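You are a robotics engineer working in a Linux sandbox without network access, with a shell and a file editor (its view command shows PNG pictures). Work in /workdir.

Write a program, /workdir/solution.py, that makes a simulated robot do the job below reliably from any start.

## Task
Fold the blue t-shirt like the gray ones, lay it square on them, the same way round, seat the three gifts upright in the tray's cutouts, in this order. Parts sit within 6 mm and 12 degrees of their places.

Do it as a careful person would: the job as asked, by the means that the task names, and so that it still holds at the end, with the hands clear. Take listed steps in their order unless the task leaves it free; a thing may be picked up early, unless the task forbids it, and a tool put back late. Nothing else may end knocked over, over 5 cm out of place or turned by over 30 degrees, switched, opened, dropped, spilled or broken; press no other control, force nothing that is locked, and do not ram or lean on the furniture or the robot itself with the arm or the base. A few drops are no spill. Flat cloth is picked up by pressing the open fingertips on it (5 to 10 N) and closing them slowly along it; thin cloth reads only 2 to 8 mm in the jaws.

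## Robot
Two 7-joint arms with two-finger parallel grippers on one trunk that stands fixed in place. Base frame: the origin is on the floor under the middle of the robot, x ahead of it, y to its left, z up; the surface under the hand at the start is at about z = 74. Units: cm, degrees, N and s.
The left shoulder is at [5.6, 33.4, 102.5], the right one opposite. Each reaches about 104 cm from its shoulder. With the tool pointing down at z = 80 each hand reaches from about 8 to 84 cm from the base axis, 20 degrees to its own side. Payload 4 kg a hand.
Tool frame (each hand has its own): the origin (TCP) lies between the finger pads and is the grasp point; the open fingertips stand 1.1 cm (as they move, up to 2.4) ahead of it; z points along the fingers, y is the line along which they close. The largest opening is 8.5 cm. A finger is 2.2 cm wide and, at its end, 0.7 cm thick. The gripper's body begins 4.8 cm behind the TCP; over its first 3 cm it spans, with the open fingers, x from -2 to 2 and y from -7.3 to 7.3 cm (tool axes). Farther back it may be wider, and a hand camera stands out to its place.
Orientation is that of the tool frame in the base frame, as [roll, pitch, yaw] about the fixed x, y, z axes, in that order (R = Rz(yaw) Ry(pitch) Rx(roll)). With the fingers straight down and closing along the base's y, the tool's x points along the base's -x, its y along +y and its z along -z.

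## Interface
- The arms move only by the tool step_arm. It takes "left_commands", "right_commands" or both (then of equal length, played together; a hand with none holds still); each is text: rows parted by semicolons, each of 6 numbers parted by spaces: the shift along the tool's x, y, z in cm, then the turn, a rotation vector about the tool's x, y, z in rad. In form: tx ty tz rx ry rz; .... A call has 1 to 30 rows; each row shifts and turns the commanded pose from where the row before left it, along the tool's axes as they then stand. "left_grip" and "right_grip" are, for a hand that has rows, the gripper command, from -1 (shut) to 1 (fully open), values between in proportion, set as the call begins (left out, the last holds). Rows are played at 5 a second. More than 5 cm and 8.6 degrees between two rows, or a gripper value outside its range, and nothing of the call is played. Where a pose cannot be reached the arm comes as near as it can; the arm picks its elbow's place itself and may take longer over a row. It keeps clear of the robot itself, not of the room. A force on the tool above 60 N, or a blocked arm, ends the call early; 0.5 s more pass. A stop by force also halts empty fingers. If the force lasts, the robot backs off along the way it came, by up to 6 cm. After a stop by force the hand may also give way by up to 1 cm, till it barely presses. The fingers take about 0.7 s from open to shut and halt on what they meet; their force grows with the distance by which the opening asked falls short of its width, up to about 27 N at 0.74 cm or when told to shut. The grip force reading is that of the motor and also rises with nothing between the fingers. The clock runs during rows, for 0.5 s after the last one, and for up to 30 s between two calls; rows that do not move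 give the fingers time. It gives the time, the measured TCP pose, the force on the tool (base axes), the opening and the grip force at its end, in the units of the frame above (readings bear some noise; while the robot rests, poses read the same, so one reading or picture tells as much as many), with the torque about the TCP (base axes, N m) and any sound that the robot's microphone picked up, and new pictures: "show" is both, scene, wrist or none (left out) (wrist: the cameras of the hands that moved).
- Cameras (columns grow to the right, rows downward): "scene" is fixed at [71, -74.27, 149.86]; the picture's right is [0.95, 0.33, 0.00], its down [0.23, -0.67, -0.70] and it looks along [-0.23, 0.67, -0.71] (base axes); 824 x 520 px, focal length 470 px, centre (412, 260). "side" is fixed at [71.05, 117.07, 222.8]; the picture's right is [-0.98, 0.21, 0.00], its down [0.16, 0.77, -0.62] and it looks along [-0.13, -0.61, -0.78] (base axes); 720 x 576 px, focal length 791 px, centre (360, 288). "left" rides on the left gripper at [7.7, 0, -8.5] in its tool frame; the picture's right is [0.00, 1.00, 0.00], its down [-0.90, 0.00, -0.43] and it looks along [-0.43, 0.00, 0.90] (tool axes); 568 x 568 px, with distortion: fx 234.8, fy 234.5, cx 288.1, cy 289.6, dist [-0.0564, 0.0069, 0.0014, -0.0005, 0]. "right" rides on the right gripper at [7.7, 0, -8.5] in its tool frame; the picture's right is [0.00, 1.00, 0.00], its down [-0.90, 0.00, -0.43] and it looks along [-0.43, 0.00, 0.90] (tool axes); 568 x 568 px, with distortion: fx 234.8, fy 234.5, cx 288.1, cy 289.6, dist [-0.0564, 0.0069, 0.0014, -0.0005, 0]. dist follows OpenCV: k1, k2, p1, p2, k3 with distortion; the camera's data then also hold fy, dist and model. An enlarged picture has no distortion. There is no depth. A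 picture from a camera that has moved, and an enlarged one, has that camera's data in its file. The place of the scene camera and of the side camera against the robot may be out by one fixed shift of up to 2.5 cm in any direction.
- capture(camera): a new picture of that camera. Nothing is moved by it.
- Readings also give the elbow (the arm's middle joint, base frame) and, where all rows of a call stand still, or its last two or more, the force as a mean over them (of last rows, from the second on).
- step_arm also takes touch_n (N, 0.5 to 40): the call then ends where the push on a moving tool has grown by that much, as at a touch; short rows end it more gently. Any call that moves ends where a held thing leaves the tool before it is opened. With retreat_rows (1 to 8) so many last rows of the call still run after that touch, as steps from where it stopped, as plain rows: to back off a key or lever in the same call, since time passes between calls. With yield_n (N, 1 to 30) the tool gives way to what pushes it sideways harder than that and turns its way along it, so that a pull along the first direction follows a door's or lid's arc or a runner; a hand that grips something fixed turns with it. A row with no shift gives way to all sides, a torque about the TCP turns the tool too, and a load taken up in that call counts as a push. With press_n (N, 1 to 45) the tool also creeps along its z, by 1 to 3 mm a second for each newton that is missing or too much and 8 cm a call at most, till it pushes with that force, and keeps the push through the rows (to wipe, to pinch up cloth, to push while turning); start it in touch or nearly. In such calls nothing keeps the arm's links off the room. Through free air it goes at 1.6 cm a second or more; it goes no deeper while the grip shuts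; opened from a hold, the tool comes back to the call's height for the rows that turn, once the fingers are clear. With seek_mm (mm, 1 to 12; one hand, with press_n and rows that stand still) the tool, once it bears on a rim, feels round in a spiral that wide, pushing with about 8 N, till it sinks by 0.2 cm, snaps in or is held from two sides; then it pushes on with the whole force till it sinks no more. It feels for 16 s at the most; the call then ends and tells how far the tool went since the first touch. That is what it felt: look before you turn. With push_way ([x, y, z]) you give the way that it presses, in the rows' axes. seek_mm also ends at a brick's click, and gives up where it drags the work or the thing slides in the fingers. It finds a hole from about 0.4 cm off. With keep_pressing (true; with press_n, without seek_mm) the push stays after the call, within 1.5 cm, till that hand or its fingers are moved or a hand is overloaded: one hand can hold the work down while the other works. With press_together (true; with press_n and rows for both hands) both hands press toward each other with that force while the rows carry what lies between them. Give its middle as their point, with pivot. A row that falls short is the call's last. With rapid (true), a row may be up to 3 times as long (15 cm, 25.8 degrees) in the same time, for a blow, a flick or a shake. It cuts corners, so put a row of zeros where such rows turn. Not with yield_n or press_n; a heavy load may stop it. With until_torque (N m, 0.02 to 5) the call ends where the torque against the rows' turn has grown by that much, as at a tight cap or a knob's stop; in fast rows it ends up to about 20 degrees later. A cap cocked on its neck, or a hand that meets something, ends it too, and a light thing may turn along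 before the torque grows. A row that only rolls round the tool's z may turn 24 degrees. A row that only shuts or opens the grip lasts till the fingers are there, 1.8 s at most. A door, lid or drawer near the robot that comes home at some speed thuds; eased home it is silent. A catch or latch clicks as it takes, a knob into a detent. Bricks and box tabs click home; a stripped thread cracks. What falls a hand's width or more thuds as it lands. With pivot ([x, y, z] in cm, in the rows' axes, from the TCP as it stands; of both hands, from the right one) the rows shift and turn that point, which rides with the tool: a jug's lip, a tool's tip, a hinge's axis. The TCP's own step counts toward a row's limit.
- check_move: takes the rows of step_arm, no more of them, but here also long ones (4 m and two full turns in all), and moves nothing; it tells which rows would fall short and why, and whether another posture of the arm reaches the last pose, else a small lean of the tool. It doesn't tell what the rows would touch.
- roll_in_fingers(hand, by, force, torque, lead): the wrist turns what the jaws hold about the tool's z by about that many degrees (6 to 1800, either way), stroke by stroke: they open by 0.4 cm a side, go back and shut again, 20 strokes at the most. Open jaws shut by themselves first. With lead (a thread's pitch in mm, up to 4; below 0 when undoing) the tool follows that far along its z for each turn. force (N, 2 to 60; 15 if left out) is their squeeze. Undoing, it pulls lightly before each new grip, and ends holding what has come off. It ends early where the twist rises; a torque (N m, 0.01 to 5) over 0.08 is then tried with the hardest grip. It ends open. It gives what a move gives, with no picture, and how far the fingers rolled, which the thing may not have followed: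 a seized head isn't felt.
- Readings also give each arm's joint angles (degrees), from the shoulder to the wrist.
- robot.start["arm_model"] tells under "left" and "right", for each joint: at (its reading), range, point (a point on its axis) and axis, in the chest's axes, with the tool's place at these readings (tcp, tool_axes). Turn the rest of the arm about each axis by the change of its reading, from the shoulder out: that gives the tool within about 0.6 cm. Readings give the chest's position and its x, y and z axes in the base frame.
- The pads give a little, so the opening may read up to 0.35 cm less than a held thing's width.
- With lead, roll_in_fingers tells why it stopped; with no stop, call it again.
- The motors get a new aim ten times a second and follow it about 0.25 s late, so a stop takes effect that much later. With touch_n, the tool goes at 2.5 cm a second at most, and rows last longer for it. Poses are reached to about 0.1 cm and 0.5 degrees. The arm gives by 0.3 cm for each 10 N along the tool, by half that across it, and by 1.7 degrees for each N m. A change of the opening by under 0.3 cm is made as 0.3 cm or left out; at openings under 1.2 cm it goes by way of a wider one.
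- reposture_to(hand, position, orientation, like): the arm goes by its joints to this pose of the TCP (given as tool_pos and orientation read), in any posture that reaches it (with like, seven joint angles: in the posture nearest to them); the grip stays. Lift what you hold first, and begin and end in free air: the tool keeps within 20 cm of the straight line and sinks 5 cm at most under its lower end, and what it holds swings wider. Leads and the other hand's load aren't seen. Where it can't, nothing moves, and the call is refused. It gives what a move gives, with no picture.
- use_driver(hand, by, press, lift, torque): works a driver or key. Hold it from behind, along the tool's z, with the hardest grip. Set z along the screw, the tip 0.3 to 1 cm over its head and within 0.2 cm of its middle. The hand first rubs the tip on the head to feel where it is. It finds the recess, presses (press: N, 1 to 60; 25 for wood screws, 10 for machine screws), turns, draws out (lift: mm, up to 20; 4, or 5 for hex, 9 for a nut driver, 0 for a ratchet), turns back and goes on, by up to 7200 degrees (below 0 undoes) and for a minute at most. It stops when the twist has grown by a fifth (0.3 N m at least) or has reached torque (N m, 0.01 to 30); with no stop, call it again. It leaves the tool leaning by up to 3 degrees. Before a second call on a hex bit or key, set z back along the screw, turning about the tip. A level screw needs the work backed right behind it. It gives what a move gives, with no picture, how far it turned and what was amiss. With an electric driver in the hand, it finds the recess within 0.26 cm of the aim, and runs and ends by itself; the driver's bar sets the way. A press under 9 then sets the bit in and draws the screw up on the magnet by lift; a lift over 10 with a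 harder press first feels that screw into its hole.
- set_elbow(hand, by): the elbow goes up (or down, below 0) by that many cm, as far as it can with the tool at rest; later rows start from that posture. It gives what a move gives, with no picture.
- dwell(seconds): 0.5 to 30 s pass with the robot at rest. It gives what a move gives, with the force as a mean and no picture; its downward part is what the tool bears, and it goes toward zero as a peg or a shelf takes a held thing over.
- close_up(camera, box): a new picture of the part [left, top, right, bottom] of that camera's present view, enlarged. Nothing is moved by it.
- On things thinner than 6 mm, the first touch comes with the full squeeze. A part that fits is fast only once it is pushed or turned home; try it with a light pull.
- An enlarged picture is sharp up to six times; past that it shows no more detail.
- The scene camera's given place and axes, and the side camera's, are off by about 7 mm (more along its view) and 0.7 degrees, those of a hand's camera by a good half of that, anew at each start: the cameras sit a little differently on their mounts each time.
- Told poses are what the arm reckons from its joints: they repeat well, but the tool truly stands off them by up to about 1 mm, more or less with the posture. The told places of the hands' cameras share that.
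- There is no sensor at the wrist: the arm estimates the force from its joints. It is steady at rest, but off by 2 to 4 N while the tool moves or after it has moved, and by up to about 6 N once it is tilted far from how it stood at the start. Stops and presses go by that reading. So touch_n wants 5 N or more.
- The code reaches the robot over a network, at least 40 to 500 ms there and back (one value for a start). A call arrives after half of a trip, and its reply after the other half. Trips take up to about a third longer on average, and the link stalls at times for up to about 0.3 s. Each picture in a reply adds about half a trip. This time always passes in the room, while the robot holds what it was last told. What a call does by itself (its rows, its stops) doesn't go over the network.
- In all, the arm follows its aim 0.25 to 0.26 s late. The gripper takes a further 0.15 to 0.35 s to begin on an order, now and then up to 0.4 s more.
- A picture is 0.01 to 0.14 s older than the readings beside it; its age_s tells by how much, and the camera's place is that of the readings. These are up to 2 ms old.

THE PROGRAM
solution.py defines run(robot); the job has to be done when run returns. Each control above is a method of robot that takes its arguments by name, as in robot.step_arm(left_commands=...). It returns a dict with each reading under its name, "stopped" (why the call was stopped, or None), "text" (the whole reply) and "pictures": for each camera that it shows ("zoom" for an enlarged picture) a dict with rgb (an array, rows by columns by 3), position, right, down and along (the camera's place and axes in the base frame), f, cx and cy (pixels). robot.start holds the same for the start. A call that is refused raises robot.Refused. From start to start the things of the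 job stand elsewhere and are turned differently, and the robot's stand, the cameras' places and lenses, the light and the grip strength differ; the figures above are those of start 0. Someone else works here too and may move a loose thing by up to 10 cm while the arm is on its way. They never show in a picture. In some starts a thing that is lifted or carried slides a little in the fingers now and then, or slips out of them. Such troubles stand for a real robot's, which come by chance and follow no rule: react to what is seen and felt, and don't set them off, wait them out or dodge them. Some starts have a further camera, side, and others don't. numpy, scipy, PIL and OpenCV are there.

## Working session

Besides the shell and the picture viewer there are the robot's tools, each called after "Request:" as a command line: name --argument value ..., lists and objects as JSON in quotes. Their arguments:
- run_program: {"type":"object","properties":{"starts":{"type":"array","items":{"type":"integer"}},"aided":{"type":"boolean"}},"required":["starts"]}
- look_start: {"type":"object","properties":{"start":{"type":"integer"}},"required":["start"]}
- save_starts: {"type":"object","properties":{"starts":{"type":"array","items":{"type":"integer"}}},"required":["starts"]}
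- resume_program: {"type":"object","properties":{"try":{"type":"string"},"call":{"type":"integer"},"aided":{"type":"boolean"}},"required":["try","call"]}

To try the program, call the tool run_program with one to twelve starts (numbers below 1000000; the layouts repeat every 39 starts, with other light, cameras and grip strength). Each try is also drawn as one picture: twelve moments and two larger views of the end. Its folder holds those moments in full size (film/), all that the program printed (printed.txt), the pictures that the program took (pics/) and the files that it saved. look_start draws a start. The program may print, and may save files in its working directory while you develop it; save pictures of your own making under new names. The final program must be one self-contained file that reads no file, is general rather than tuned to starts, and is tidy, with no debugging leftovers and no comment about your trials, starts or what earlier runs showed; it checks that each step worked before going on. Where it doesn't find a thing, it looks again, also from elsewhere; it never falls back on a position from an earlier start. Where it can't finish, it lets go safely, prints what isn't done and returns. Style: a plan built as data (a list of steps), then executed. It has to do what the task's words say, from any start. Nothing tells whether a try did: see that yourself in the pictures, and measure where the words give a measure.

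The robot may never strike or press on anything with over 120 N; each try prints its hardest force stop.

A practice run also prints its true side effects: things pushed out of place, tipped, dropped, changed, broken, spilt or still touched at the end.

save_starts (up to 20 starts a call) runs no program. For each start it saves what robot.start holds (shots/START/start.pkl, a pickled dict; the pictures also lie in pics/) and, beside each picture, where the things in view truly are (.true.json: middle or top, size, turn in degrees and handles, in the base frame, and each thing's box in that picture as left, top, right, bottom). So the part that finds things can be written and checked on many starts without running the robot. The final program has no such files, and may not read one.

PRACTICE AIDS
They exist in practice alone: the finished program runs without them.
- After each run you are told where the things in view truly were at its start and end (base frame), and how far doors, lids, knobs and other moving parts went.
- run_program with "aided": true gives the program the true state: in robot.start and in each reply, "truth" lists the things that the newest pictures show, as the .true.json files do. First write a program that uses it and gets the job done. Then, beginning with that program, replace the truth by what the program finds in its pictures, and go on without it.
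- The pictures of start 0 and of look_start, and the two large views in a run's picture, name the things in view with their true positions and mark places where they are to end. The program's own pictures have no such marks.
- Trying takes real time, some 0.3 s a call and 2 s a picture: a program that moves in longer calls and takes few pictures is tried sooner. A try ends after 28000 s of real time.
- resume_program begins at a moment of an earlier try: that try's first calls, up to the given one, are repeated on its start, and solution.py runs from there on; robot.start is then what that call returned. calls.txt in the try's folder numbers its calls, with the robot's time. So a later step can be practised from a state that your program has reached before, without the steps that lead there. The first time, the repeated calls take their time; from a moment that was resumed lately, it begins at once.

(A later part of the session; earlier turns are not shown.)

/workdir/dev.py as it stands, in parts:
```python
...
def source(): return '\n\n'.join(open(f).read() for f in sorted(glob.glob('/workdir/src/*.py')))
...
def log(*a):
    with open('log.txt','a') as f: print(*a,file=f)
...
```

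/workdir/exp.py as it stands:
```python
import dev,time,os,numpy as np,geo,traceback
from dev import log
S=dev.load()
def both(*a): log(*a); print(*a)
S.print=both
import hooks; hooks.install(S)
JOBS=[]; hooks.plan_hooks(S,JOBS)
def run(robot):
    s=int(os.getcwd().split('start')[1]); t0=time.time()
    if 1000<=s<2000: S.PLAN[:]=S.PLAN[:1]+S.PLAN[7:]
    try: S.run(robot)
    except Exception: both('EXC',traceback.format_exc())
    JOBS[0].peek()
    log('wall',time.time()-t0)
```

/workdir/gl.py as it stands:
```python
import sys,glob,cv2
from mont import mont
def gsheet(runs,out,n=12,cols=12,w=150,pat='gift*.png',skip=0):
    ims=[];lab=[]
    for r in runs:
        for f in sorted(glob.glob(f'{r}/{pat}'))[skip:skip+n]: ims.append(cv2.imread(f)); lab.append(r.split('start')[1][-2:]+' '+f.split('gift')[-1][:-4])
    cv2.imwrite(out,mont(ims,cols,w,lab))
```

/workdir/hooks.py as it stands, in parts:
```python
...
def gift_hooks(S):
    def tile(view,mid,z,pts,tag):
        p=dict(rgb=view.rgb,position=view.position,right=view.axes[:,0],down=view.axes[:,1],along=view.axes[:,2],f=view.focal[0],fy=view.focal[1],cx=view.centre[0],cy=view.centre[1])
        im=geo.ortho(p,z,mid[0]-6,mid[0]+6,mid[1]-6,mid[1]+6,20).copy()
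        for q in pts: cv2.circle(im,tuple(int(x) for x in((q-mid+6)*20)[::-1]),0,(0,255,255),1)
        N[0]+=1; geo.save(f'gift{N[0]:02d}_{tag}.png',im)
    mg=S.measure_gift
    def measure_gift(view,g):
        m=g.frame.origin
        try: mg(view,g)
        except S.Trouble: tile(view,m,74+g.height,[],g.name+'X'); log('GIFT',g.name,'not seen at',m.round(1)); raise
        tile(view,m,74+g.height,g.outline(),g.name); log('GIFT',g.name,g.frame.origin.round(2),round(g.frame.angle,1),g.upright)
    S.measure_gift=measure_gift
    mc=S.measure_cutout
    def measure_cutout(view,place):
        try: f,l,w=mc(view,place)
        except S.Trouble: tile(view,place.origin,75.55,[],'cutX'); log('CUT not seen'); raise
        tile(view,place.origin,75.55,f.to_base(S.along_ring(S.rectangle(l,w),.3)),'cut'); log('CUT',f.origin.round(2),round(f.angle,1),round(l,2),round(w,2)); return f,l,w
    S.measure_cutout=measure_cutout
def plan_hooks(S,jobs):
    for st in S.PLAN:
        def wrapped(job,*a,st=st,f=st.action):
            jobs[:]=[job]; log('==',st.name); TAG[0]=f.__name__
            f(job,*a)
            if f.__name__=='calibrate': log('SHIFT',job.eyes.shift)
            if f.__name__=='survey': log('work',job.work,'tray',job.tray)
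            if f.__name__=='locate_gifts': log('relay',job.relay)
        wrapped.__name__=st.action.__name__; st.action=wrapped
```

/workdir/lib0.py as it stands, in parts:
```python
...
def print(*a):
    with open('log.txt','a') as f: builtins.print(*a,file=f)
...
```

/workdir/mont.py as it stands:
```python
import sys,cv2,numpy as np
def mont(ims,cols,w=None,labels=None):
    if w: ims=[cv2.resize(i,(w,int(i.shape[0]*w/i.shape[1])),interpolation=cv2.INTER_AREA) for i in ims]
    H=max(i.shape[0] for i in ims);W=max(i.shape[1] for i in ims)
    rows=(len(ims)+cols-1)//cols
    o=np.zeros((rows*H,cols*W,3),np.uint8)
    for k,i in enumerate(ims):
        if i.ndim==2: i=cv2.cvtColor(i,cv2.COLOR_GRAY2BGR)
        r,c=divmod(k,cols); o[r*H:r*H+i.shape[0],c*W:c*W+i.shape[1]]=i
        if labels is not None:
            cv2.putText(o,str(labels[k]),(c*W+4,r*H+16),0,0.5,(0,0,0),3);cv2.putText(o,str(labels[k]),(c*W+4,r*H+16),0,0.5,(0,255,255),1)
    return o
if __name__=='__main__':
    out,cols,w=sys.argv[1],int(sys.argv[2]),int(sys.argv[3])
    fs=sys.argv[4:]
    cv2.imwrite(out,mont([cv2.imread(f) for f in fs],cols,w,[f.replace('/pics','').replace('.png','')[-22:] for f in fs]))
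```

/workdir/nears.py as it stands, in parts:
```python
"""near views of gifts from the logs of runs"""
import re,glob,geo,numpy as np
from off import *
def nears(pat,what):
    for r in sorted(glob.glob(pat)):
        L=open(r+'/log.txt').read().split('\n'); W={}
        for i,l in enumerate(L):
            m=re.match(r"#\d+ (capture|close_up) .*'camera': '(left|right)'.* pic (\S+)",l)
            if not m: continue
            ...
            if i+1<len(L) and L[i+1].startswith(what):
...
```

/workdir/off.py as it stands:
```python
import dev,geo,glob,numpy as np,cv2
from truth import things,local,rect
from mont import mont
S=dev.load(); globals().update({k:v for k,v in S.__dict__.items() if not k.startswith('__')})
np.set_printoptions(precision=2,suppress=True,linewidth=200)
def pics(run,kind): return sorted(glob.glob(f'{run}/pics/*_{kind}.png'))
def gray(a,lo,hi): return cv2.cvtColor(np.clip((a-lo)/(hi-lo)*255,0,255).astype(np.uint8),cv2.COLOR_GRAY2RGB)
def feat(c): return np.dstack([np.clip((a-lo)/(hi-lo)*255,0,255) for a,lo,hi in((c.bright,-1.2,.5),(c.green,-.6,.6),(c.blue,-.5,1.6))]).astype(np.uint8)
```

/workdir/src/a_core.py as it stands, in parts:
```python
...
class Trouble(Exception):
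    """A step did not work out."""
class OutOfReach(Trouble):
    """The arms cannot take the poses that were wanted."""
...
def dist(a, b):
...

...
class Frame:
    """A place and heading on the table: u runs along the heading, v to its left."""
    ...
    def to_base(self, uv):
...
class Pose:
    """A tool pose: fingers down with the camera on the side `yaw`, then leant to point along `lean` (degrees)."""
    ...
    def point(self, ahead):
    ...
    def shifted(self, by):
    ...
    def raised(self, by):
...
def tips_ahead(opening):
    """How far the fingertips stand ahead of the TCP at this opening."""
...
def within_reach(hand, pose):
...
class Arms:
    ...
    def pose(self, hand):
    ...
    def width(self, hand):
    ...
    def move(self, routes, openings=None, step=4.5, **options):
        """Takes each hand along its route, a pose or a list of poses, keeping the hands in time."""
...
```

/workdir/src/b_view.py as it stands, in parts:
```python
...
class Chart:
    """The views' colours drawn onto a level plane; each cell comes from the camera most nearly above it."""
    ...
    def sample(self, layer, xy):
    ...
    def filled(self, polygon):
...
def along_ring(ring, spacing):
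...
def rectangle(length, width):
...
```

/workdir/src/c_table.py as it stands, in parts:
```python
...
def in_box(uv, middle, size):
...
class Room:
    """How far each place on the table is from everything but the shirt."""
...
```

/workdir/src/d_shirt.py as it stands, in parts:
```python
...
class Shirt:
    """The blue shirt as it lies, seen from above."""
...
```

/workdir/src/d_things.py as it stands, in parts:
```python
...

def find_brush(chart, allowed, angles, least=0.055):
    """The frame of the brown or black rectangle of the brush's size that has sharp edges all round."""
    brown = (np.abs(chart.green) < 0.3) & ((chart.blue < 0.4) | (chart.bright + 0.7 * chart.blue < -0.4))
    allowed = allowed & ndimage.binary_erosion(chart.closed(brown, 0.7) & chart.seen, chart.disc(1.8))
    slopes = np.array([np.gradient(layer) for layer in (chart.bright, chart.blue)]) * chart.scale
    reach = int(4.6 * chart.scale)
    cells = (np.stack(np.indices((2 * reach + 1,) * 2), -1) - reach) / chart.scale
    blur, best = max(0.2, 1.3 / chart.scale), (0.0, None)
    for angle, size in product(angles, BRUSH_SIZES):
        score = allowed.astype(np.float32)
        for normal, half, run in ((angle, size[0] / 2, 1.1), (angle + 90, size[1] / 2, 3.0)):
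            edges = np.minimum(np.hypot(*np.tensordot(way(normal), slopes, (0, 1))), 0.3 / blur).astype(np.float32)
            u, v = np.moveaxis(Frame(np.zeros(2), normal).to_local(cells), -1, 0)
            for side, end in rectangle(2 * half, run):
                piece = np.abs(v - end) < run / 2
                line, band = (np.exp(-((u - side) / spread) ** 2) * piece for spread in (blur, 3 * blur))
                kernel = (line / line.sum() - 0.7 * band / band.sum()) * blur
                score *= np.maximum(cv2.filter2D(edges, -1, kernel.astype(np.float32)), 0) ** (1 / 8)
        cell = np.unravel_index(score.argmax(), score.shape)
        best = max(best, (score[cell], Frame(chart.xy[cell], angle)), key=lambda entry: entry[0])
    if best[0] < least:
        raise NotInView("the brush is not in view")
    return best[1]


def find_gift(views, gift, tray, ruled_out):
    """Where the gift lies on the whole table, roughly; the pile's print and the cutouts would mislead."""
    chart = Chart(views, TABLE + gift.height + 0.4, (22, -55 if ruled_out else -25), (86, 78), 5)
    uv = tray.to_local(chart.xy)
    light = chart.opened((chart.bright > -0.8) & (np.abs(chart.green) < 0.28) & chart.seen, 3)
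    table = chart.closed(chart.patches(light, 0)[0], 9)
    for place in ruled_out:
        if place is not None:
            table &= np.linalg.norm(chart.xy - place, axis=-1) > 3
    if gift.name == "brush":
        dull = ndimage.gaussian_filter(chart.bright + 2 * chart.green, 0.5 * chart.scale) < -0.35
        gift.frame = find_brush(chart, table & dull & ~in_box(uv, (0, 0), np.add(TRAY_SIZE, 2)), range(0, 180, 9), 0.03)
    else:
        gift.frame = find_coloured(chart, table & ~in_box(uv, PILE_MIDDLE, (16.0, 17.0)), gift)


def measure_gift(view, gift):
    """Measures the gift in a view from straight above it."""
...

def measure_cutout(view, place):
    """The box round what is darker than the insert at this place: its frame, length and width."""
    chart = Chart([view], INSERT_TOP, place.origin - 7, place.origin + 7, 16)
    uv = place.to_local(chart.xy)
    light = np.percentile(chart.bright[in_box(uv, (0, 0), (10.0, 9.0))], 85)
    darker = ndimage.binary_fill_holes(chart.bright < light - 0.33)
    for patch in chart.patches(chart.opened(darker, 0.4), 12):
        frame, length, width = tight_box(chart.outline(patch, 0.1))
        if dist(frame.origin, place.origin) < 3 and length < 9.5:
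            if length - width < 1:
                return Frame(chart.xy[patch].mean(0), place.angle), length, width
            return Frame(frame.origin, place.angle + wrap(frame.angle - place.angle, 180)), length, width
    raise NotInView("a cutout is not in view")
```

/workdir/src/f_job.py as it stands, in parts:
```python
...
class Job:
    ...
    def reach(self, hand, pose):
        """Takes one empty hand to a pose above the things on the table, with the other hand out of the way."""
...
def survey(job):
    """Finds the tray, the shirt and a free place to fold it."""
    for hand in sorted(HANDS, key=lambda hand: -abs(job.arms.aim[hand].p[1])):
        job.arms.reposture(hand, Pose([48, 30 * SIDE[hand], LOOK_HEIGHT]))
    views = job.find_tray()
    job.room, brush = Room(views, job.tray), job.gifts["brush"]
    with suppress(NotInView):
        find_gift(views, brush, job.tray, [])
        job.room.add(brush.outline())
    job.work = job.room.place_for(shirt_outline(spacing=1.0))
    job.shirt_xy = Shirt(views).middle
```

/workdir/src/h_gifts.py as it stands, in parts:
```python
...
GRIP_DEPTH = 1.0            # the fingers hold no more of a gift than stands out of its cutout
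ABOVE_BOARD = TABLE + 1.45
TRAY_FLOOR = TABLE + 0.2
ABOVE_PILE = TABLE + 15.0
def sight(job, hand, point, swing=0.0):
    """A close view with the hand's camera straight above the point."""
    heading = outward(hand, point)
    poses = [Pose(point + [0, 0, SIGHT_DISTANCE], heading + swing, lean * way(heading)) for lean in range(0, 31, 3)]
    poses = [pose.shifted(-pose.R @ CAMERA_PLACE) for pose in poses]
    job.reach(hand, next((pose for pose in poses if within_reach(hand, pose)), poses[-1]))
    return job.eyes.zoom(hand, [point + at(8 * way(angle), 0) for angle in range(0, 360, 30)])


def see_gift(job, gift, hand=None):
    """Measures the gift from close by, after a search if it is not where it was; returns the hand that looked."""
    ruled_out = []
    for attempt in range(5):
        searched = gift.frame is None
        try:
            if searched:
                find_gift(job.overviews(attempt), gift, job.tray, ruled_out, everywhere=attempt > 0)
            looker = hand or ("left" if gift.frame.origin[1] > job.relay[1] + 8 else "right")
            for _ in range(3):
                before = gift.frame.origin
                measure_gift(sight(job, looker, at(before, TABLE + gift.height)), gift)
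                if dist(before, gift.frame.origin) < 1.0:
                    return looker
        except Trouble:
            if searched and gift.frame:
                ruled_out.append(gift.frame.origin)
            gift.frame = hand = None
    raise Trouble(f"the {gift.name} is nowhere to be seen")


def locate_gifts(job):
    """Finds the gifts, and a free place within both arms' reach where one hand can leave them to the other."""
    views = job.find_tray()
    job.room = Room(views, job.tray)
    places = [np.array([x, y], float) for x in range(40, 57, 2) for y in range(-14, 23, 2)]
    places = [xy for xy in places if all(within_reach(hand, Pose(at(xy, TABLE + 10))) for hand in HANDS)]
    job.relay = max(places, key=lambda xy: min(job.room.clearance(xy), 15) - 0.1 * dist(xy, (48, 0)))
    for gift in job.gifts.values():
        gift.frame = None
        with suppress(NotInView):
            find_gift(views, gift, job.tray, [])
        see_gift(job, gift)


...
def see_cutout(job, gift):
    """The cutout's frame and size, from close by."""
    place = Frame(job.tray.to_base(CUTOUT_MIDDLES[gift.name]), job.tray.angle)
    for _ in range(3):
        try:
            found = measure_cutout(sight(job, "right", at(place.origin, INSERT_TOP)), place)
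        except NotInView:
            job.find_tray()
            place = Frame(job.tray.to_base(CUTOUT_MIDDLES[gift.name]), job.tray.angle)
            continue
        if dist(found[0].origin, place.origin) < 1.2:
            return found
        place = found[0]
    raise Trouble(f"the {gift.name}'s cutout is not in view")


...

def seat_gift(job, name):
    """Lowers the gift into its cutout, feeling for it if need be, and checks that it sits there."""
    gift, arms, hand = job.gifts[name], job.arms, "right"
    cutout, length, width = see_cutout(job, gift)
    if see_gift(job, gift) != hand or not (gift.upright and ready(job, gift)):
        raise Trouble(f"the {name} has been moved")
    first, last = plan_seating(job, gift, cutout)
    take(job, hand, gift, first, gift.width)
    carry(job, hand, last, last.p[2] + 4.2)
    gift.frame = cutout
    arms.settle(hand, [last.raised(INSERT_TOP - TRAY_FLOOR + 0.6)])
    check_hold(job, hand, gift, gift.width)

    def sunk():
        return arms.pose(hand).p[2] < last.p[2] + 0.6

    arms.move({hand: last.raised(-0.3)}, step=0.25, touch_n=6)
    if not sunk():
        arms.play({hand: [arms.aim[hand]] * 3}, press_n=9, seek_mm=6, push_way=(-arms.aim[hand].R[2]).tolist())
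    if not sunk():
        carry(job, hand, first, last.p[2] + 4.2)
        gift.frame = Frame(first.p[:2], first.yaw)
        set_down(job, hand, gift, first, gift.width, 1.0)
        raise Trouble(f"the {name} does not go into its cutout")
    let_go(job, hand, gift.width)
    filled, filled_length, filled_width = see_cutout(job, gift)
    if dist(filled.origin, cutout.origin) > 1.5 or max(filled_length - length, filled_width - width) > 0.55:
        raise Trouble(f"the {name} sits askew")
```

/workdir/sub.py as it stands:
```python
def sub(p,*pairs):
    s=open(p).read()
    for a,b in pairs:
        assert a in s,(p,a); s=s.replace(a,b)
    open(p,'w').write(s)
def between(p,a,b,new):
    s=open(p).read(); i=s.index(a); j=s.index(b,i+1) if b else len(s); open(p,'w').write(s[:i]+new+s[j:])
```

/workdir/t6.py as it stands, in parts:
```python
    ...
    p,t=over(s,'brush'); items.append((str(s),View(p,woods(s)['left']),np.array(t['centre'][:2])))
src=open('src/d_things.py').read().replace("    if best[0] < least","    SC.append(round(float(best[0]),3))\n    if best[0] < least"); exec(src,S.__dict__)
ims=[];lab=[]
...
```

```bash
cd /workdir; cat > e1.py <<'E'
from sub import *
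sub('src/d_things.py',
("least=0.055","least=0.06"),
('''def find_gift(views, gift, tray, ruled_out):
    """Where the gift lies on the whole table, roughly; the pile's print and the cutouts would mislead."""
    chart = Chart(views, TABLE + gift.height + 0.4, (22, -55 if ruled_out else -25), (86, 78), 5)
''','''def find_gift(views, gift, tray, ruled_out=(), everywhere=False):
    """Where the gift lies on the table, roughly; the pile's print and the empty cutouts would mislead."""
    chart = Chart(views, TABLE + gift.height + 0.4, (22, -55 if everywhere else -25), (86, 78), 5)
'''),
('''        if place is not None:
            table &= np.linalg.norm(chart.xy - place, axis=-1) > 3
''','''        table &= np.linalg.norm(chart.xy - place, axis=-1) > 3
'''),
('''        gift.frame = find_brush(chart, table & dull & ~in_box(uv, (0, 0), np.add(TRAY_SIZE, 2)), range(0, 180, 9), 0.03)
''','''        misleading = (CUTOUT_MIDDLES["brush"], (4.0, 3.0)) if everywhere else ((0, 0), np.add(TRAY_SIZE, 2))
        gift.frame = find_brush(chart, table & dull & ~in_box(uv, *misleading), range(0, 180, 9), 0.03)
'''),
('''def measure_cutout(''','''def within_insert(view, gift):
    """Whether the insert's light face shows all round the gift."""
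    chart = Chart([view], INSERT_TOP, gift.frame.origin - 7, gift.frame.origin + 7, 6)
    ring = gift.frame.to_base(along_ring(rectangle(gift.length + 1.6, gift.width + 1.6), 0.3))
    return np.mean(chart.sample(chart.blue, ring) > NEUTRAL - 0.08) > 0.6


def measure_cutout('''),
('''    """The box round what is darker than the insert at this place: its frame, length and width."""''','''    """The frame of the patch at this place that is darker than the insert."""'''),
("return Frame(chart.xy[patch].mean(0), place.angle), length, width","return Frame(chart.xy[patch].mean(0), place.angle)"),
("place.angle, 180)), length, width","place.angle, 180))"),
)
sub('src/f_job.py',("find_gift(views, brush, job.tray, [])","find_gift(views, brush, job.tray)"))
sub('src/h_gifts.py',
("TRAY_FLOOR = TABLE + 0.2","TRAY_FLOOR = TABLE + 0.4"),
("find_gift(views, gift, job.tray, [])","find_gift(views, gift, job.tray)"),
("for attempt in range(5):","for attempt in range(7):"),
("everywhere=attempt > 0","everywhere=attempt > 1"),
('''    poses = [pose.shifted(-pose.R @ CAMERA_PLACE) for pose in poses]
    job.reach(hand, next((pose for pose in poses if within_reach(hand, pose)), poses[-1]))
''','''    poses = [pose.shifted(-pose.R @ CAMERA_PLACE) for pose in poses]
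    poses = [pose for pose in poses if within_reach(hand, pose)]
    if not poses:
        raise OutOfReach("a place is out of the camera's reach")
    job.reach(hand, poses[0])
'''),
('''    """The cutout's frame and size, from close by."""''','''    """The cutout's frame, from close by."""'''),
('''        if dist(found[0].origin, place.origin) < 1.2:
            return found
        place = found[0]
''','''        if dist(found.origin, place.origin) < 1.2:
            return found
        place = found
'''),
("    cutout, length, width = see_cutout(job, gift)\n","    cutout = see_cutout(job, gift)\n"),
("last.p[2] + 0.6\n","last.p[2] + 0.5\n"),
('''    filled, filled_length, filled_width = see_cutout(job, gift)
    if dist(filled.origin, cutout.origin) > 1.5 or max(filled_length - length, filled_width - width) > 0.55:
        raise Trouble(f"the {name} sits askew")''','''    check_seat(job, hand, gift, last)'''),
('''def seat_gift(''','''def height_of_top(job, hand, pose):
    """How far above this pose the shut fingertips meet something."""
    arms = job.arms
    arms.go({hand: [pose.raised(7.0)] * 3 + [pose.raised(1.6)]}, {hand: 0.0})
    arms.move({hand: pose.raised(-0.7)}, step=0.25, touch_n=7)
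    met = arms.pose(hand).p[2] - pose.p[2]
    arms.go({hand: [pose.raised(2.0), pose.raised(9.0)]})
    return met


def check_seat(job, hand, gift, pose):
    """Sees that the gift lies in the insert where this pose has left it, and feels that it stands on the tray's floor."""
    cutout = gift.frame
    view = sight(job, hand, at(cutout.origin, TRAY_FLOOR + gift.height))
    measure_gift(view, gift)
    if dist(gift.frame.origin, cutout.origin) > 1.5 or not gift.upright or not within_insert(view, gift):
        raise Trouble(f"the {gift.name} is not in its cutout")
    top = pose.point(tips_ahead(gift.width)) + at(gift.frame.origin - cutout.origin, GRIP_DEPTH)
    if height_of_top(job, hand, Pose(top, pose.yaw, pose.lean, tips_ahead(0.0))) > 0.4:
        raise Trouble(f"the {gift.name} sits askew")


def seat_gift('''),
)
sub('hooks.py',
("try: f,l,w=mc(view,place)","try: f=mc(view,place); l,w=7,3"),
("round(f.angle,1),round(l,2),round(w,2)); return f,l,w","round(f.angle,1)); return f"),
("    S.measure_cutout=measure_cutout\n","""    S.measure_cutout=measure_cutout
    ht=S.height_of_top
    def height_of_top(*a):
        r=ht(*a); log('TOP',round(r,2)); return r
    S.height_of_top=height_of_top
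    wi=S.within_insert
    def within_insert(view,gift):
        chart = S.Chart([view], S.INSERT_TOP, gift.frame.origin - 7, gift.frame.origin + 7, 6)
        ring = gift.frame.to_base(S.along_ring(S.rectangle(gift.length + 1.6, gift.width + 1.6), 0.3))
        log('RING',np.percentile(chart.sample(chart.blue, ring),[10,25,40,75]).round(2)); return wi(view,gift)
    S.within_insert=within_insert
"""))
sub('exp.py',("    if 1000<=s<2000: S.PLAN[:]=S.PLAN[:1]+S.PLAN[7:]\n","""    if 1000<=s<2000:
        S.PLAN[:]=S.PLAN[:1]+S.PLAN[7:]
        init=S.Room.__init__
        def room_init(self,views,tray):
            init(self,views,tray); self.add(S.Shirt(views).ring)
        S.Room.__init__=room_init
"""))
E
python3 e1.py; cat fake.py; python3 -m pyflakes <(python3 -c "import dev;print(dev.source())") 2>&1 | head
```

```text
"""kinematic stand-in to catch code errors offline"""
import pickle,numpy as np,geo,glob
from scipy.spatial.transform import Rotation as Rot
class Fake:
    class Refused(Exception): pass
    def __init__(s,start,zooms=(),wide=None):
        s.start=pickle.load(open(f'/workdir/shots/{start}/start.pkl','rb')); s.r=dict(s.start); s.r['text']=''; s.r['stopped']=None; s.zooms=list(zooms); s.wide=wide; s.rows=0
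    def step_arm(s,**k):
        r=dict(s.r)
        for h in('left','right'):
            if h+'_commands' in k:
                p=np.array(r[h+'_tool_pos'],float); R=Rot.from_euler('xyz',r[h+'_orientation'],degrees=True).as_matrix()
                rows=k[h+'_commands'].split(';')
                for row in rows:
                    x=np.array(row.split(),float); assert np.linalg.norm(x[:3])<=5 and np.degrees(np.linalg.norm(x[3:]))<=8.6,row
                    p=p+R@x[:3]; R=R@Rot.from_rotvec(x[3:]).as_matrix()
                r[h+'_tool_pos']=p.round(2).tolist(); r[h+'_orientation']=Rot.from_matrix(R).as_euler('xyz',degrees=True).round(1).tolist()
                if h+'_grip' in k: r[h+'_gripper_width']=max(.3,(k[h+'_grip']+1)*4.25)
        s.rows+=len(rows); s.r=r; return r
    def reposture_to(s,hand,position,orientation,like):
        s.r={**s.r,hand+'_tool_pos':position,hand+'_orientation':orientation}; return s.r
    def capture(s,camera): return {'pictures':{camera:geo.load(s.wide[camera])}}
    def close_up(s,camera,box): return {'pictures':{'zoom':geo.load(s.zooms.pop(0))}}
python3.13: No module named pyflakes
```

Request:
run_program --starts '[1054,1063,1032,1036,1042,1033]'

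```text
start 1054: the program ran to its end; ended at 334 s after 155 calls; force stops 0; side effects: none; picture: runs/015_start1054/film.png
truly, at the start (base frame, cm): blue t-shirt middle [51.7, -0.9, 77.2], its own corners (two of the hem, then the upper outer ends) [[59.6, -0.4, 74.1], [52.4, -1.3, 74.1], [46.8, 8.9, 74.1], [57.2, -8.6, 74.1]], the middle of its top edge [43.3, 1.3, 74.5], 20% lying open; gift tray middle [53.5, -43.0, 74.9], turned -105.0 degrees; soap tin middle [58.0, 31.9, 76.5], turned -171.0 degrees; coin purse middle [56.0, 22.4, 75.8], turned -3.0 degrees; suede brush middle [52.2, 47.4, 75.5], turned 76.0 degrees; gift board middle [59.3, 33.8, 74.6], turned -93.0 degrees; folded gray t-shirt middle [48.3, -41.8, 77.5], turned -104.0 degrees; folded gray t-shirt middle [48.7, -42.3, 75.4], turned -105.0 degrees
truly, at the end (base frame, cm): blue t-shirt middle [65.5, -27.8, 76.4], its own corners (two of the hem, then the upper outer ends) [[73.3, -26.1, 74.2], [66.5, -24.8, 74.4], [63.8, -14.3, 74.5], [67.6, -32.6, 74.1]], the middle of its top edge [58.0, -19.5, 74.6], 21% lying open; gift tray middle [53.1, -42.7, 74.9], turned -105.0 degrees; soap tin middle [66.9, -38.8, 75.7], turned 105.0 degrees; coin purse middle [64.9, -46.4, 75.5], turned -105.0 degrees; suede brush middle [63.1, -53.1, 75.7], turned -105.0 degrees; folded gray t-shirt middle [47.9, -41.4, 77.5], turned -104.0 degrees; folded gray t-shirt middle [48.4, -41.9, 75.4], turned -105.0 degrees; gift board middle [59.3, 33.8, 74.6], turned -93.0 degrees
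bring the tin: the left hand does not hold the tin
stand the brush up: a move ended early: fell short
The shirt lies folded on the pile and the three gifts are seated.

start 1063: the program ran to its end; ended at 293 s after 138 calls; force stops 0; side effects: none; picture: runs/015_start1063/film.png
truly, at the start (base frame, cm): blue t-shirt middle [58.1, -53.6, 77.2], its own corners (two of the hem, then the upper outer ends) [[66.0, -53.0, 74.1], [58.8, -54.0, 74.1], [53.0, -43.9, 74.1], [63.8, -61.2, 74.1]], the middle of its top edge [49.7, -51.5, 74.5], 21% lying open; gift tray middle [46.5, -24.8, 74.9], turned -79.0 degrees; soap tin middle [41.2, 48.1, 76.0], turned 129.0 degrees; coin purse middle [59.2, 35.7, 75.9], turned -44.0 degrees; suede brush middle [65.5, 49.0, 75.5], turned 177.0 degrees; folded gray t-shirt middle [41.2, -25.9, 77.5], turned -79.0 degrees; folded gray t-shirt middle [41.9, -25.2, 75.4], turned -79.0 degrees; gift board middle [52.9, 46.6, 74.6], turned -84.0 degrees
truly, at the end (base frame, cm): blue t-shirt middle [58.1, -53.6, 77.2], its own corners (two of the hem, then the upper outer ends) [[66.0, -53.0, 74.1], [58.8, -54.0, 74.1], [53.0, -43.9, 74.1], [63.8, -61.2, 74.1]], the middle of its top edge [49.7, -51.5, 74.5], 21% lying open; gift tray middle [46.3, -24.7, 74.9], turned -79.0 degrees; soap tin middle [57.0, -15.1, 75.7], turned 40.0 degrees; coin purse middle [58.6, -22.8, 75.5], turned -79.0 degrees; suede brush middle [60.2, -29.9, 75.7], turned 101.0 degrees; gift board middle [52.9, 46.6, 74.6], turned -84.0 degrees; folded gray t-shirt middle [41.1, -25.8, 77.5], turned -78.0 degrees; folded gray t-shirt middle [41.8, -25.2, 75.4], turned -79.0 degrees
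The shirt lies folded on the pile and the three gifts are seated.

start 1032: the program ran to its end; ended at 304 s after 140 calls; force stops 0; side effects: none; picture: runs/015_start1032/film.png
truly, at the start (base frame, cm): blue t-shirt middle [52.3, 15.9, 77.2], its own corners (two of the hem, then the upper outer ends) [[44.4, 15.5, 74.1], [51.6, 16.4, 74.1], [57.2, 6.1, 74.1], [46.8, 23.6, 74.1]], the middle of its top edge [60.7, 13.7, 74.5], 21% lying open; gift tray middle [51.1, -18.0, 74.9], turned -102.0 degrees; soap tin middle [50.2, 52.0, 76.5], turned 24.0 degrees; coin purse middle [59.8, 45.9, 76.3], turned -83.0 degrees; suede brush middle [45.0, 42.9, 75.5], turned -10.0 degrees; folded gray t-shirt middle [45.8, -17.0, 77.5], turned -102.0 degrees; folded gray t-shirt middle [46.3, -17.7, 75.4], turned -102.0 degrees; gift board middle [58.1, 47.9, 74.6], turned -93.0 degrees
truly, at the end (base frame, cm): blue t-shirt middle [51.1, 13.4, 76.9], its own corners (two of the hem, then the upper outer ends) [[44.1, 15.0, 74.1], [51.0, 15.9, 74.2], [57.4, 6.1, 74.1], [44.9, 22.4, 74.1]], the middle of its top edge [60.7, 14.1, 74.6], 22% lying open; gift tray middle [51.1, -18.2, 74.9], turned -102.0 degrees; soap tin middle [64.5, -13.7, 75.7], turned -107.0 degrees; coin purse middle [63.2, -21.4, 75.5], turned -102.0 degrees; suede brush middle [61.6, -28.5, 75.7], turned 78.0 degrees; gift board middle [58.1, 47.9, 74.6], turned -93.0 degrees; folded gray t-shirt middle [45.9, -17.1, 77.5], turned -102.0 degrees
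The shirt lies folded on the pile and the three gifts are seated.

start 1036: the program ran to its end; ended at 313 s after 214 calls; force stops 0; side effects: none; picture: runs/015_start1036/film.png
truly, at the start (base frame, cm): blue t-shirt middle [56.7, 9.1, 77.2], its own corners (two of the hem, then the upper outer ends) [[64.6, 9.6, 74.1], [57.4, 8.7, 74.1], [51.8, 18.9, 74.1], [62.2, 1.4, 74.1]], the middle of its top edge [48.3, 11.3, 74.5], 20% lying open; gift tray middle [61.3, -20.9, 74.9], turned -109.0 degrees; soap tin middle [60.5, 44.9, 76.5], turned 94.0 degrees; coin purse middle [72.4, 38.6, 76.3], turned -125.0 degrees; suede brush middle [49.9, 51.0, 75.5], turned 173.0 degrees; gift board middle [63.0, 44.5, 74.6], turned -90.0 degrees; folded gray t-shirt middle [56.2, -19.3, 77.5], turned -108.0 degrees; folded gray t-shirt middle [56.6, -19.5, 75.4], turned -109.0 degrees
truly, at the end (base frame, cm): blue t-shirt middle [56.7, 9.1, 77.2], its own corners (two of the hem, then the upper outer ends) [[64.6, 9.6, 74.1], [57.4, 8.7, 74.1], [51.8, 18.9, 74.1], [62.2, 1.4, 74.1]], the middle of its top edge [48.3, 11.3, 74.5], 20% lying open; gift tray middle [61.3, -20.9, 74.9], turned -109.0 degrees; soap tin middle [75.4, -18.1, 75.7], turned -27.0 degrees; coin purse middle [72.4, 38.6, 76.3], turned -125.0 degrees; suede brush middle [49.9, 51.0, 75.5], turned 173.0 degrees; gift board middle [63.0, 44.5, 74.6], turned -90.0 degrees; folded gray t-shirt middle [56.2, -19.3, 77.5], turned -108.0 degrees
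seat the tin: the tin is not in view
bring the tin: the tin is nowhere to be seen
bring the tin: the tin is nowhere to be seen
bring the tin: the tin is nowhere to be seen
bring the tin: the tin is nowhere to be seen
bring the tin: the tin is nowhere to be seen
bring the tin: the tin is nowhere to be seen
Not done: bring the tin; calibrate the right camera; seat the tin; bring the purse; seat the purse; bring the brush; stand the brush up; seat the brush; take the hands away

start 1042: the program ran to its end; ended at 483 s after 187 calls; force stops 0; side effects: none; picture: runs/015_start1042/film.png
truly, at the start (base frame, cm): blue t-shirt middle [51.7, 19.1, 77.2], its own corners (two of the hem, then the upper outer ends) [[59.6, 19.6, 74.1], [52.4, 18.7, 74.1], [46.7, 28.9, 74.1], [57.2, 11.4, 74.1]], the middle of its top edge [43.3, 21.3, 74.5], 20% lying open; gift tray middle [54.0, -18.0, 74.9], turned -93.0 degrees; soap tin middle [47.3, 55.5, 76.0], turned 162.0 degrees; coin purse middle [51.4, 47.1, 76.3], turned 8.0 degrees; suede brush middle [53.2, 65.0, 75.5], turned 97.0 degrees; gift board middle [58.7, 52.7, 74.6], turned -90.0 degrees; folded gray t-shirt middle [48.7, -17.8, 77.5], turned -92.0 degrees; folded gray t-shirt middle [49.2, -18.0, 75.4], turned -93.0 degrees
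truly, at the end (base frame, cm): blue t-shirt middle [51.7, 18.9, 77.1], its own corners (two of the hem, then the upper outer ends) [[59.6, 19.6, 74.1], [52.4, 18.7, 74.1], [46.7, 28.9, 74.1], [57.2, 11.4, 74.1]], the middle of its top edge [43.3, 21.3, 74.5], 20% lying open; gift tray middle [53.7, -17.4, 74.9], turned -93.0 degrees; soap tin middle [66.4, -10.9, 75.7], turned 11.0 degrees; coin purse middle [65.9, -18.7, 75.5], turned -93.0 degrees; suede brush middle [65.8, -25.8, 75.7], turned -92.0 degrees; gift board middle [58.7, 52.7, 74.6], turned -90.0 degrees; folded gray t-shirt middle [48.5, -17.3, 77.5], turned -92.0 degrees
seat the purse: a move ended early: stopped in row 19 (right hand): the held thing left the tool; the commanded pose is now the measured one
seat the purse: the purse does not go into its cutout
The shirt lies folded on the pile and the three gifts are seated.

start 1033: the program ran to its end; ended at 268 s after 211 calls; force stops 0; side effects: none; picture: runs/015_start1033/film.png
truly, at the start (base frame, cm): blue t-shirt middle [47.3, 10.9, 77.2], its own corners (two of the hem, then the upper outer ends) [[39.4, 10.5, 74.1], [46.6, 11.4, 74.1], [52.2, 1.1, 74.1], [41.8, 18.6, 74.1]], the middle of its top edge [55.7, 8.7, 74.5], 21% lying open; gift tray middle [44.0, -26.4, 74.9], turned -100.0 degrees; soap tin middle [45.5, 37.5, 76.5], turned 20.0 degrees; coin purse middle [52.5, 38.3, 76.3], turned -159.0 degrees; suede brush middle [62.8, 34.9, 76.5], turned -102.0 degrees; folded gray t-shirt middle [38.7, -25.5, 77.5], turned -100.0 degrees; gift board middle [52.5, 37.8, 74.6], turned -76.0 degrees; folded gray t-shirt middle [39.2, -26.3, 75.4], turned -101.0 degrees
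truly, at the end (base frame, cm): blue t-shirt middle [47.8, 7.4, 76.5], its own corners (two of the hem, then the upper outer ends) [[39.4, 10.3, 74.1], [47.4, 10.8, 74.6], [52.3, 0.9, 74.1], [41.8, 18.6, 74.1]], the middle of its top edge [56.7, 8.4, 74.4], 24% lying open; gift tray middle [44.0, -26.4, 74.9], turned -100.0 degrees; soap tin middle [63.4, -10.2, 75.3], turned -19.0 degrees; coin purse middle [52.5, 38.3, 76.3], turned -159.0 degrees; suede brush middle [62.8, 34.9, 76.5], turned -102.0 degrees; gift board middle [52.5, 37.8, 74.6], turned -76.0 degrees; folded gray t-shirt middle [38.7, -25.5, 77.5], turned -100.0 degrees; folded gray t-shirt middle [39.2, -26.3, 75.4], turned -101.0 degrees
seat the tin: the right hand does not hold the tin
bring the tin: the tin is nowhere to be seen
bring the tin: the tin is nowhere to be seen
bring the tin: the tin is nowhere to be seen
bring the tin: the tin is nowhere to be seen
bring the tin: the tin is nowhere to be seen
bring the tin: the tin is nowhere to be seen
Not done: bring the tin; calibrate the right camera; seat the tin; bring the purse; seat the purse; bring the brush; stand the brush up; seat the brush; take the hands away
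```

```bash
cd /workdir; for s in 1054 1063 1032 1036 1042 1033; do echo "--- $s"; grep -h "TOP\|RING\|relay\|: the\|not seen" runs/015_start$s/log.txt | grep -v "^ " | tr '\n' ';' | cut -c1-900; echo; done; python3 -c "
from gl import *
gsheet(['runs/015_start1036','runs/015_start1033'],'v/a.png',20,10,150,skip=5)"
```

```text
--- 1054
relay [40. 20.];bring the tin: the left hand does not hold the tin;RING [0.34 0.34 0.35 0.4 ];TOP 0.12;RING [0.33 0.34 0.34 0.36];TOP 0.12;RING [0.33 0.34 0.34 0.36];TOP 0.11;

--- 1063
relay [48.  2.];RING [0.53 0.54 0.54 0.54];TOP -0.05;RING [0.51 0.52 0.52 0.53];TOP -0.06;RING [0.48 0.49 0.51 0.52];TOP -0.06;

--- 1032
relay [40.  4.];RING [0.49 0.5  0.5  0.5 ];TOP -0.04;RING [0.48 0.48 0.49 0.5 ];TOP -0.05;RING [0.48 0.48 0.49 0.5 ];TOP -0.05;

--- 1036
relay [40.  2.];GIFT tin not seen at [ 75.4 -18.1];seat the tin: the tin is not in view;GIFT tin not seen at [ 75.4 -18.1];GIFT tin not seen at [ 75.5 -18.4];bring the tin: the tin is nowhere to be seen;GIFT tin not seen at [ 75.4 -18.2];bring the tin: the tin is nowhere to be seen;GIFT tin not seen at [ 75.4 -18.1];bring the tin: the tin is nowhere to be seen;GIFT tin not seen at [ 75.4 -18.2];bring the tin: the tin is nowhere to be seen;GIFT tin not seen at [ 75.4 -18.1];bring the tin: the tin is nowhere to be seen;GIFT tin not seen at [ 75.4 -18.2];bring the tin: the tin is nowhere to be seen;

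--- 1042
relay [40.  4.];RING [0.49 0.5  0.5  0.51];TOP 0.07;seat the purse: a move ended early: stopped in row 19 (right hand): the held thing left the tool; the commanded pose is now the measured one;GIFT purse not seen at [ 66.4 -19.1];seat the purse: the purse does not go into its cutout;RING [0.49 0.49 0.5  0.5 ];TOP 0.07;RING [0.47 0.48 0.49 0.51];TOP 0.07;

--- 1033
relay [56. -8.];seat the tin: the right hand does not hold the tin;GIFT tin not seen at [55.4 -7.9];GIFT tin not seen at [ 63.3 -10.1];bring the tin: the tin is nowhere to be seen;GIFT tin not seen at [ 63.3 -10.1];bring the tin: the tin is nowhere to be seen;GIFT tin not seen at [ 63.3 -10.2];bring the tin: the tin is nowhere to be seen;GIFT tin not seen at [ 63.3 -10.1];bring the tin: the tin is nowhere to be seen;GIFT tin not seen at [ 63.3 -10.1];bring the tin: the tin is nowhere to be seen;GIFT tin not seen at [ 63.3 -10.1];bring the tin: the tin is nowhere to be seen;
```

View /workdir/v/a.png

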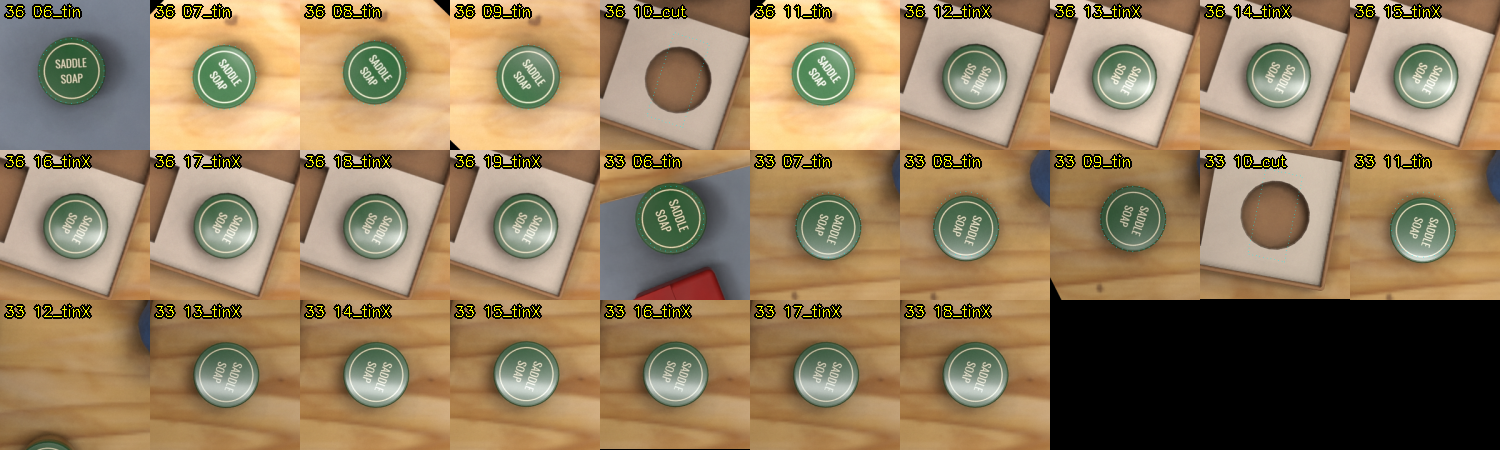

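```bash
cd /workdir; cat > t7.py <<'E'
from nears import *
items=[(r[-4:]+h[0],v,xy) for r,h,v,xy,l in nears('runs/015*','GIFT tin not')]
items=[items[0],items[-1]]+[(r[-4:]+h[0],v,xy) for r,h,v,xy,l in nears('runs/015*103[36]','GIFT tin [')][::5]
ims=[]
for k in range(3):
  for n,v,xy in items:
    ch=Chart([v],TABLE+2.6,xy-4,xy+4,24)
    ims.append(gray([ch.green,ch.green+.25*ch.blue,ch.bright][k],*[(-.2,.3),(-.05,.45),(-1.2,.5)][k]))
cv2.imwrite('v/a.png',mont(ims,len(items),200))
E
python3 t7.py
```

```text
(no output)
```

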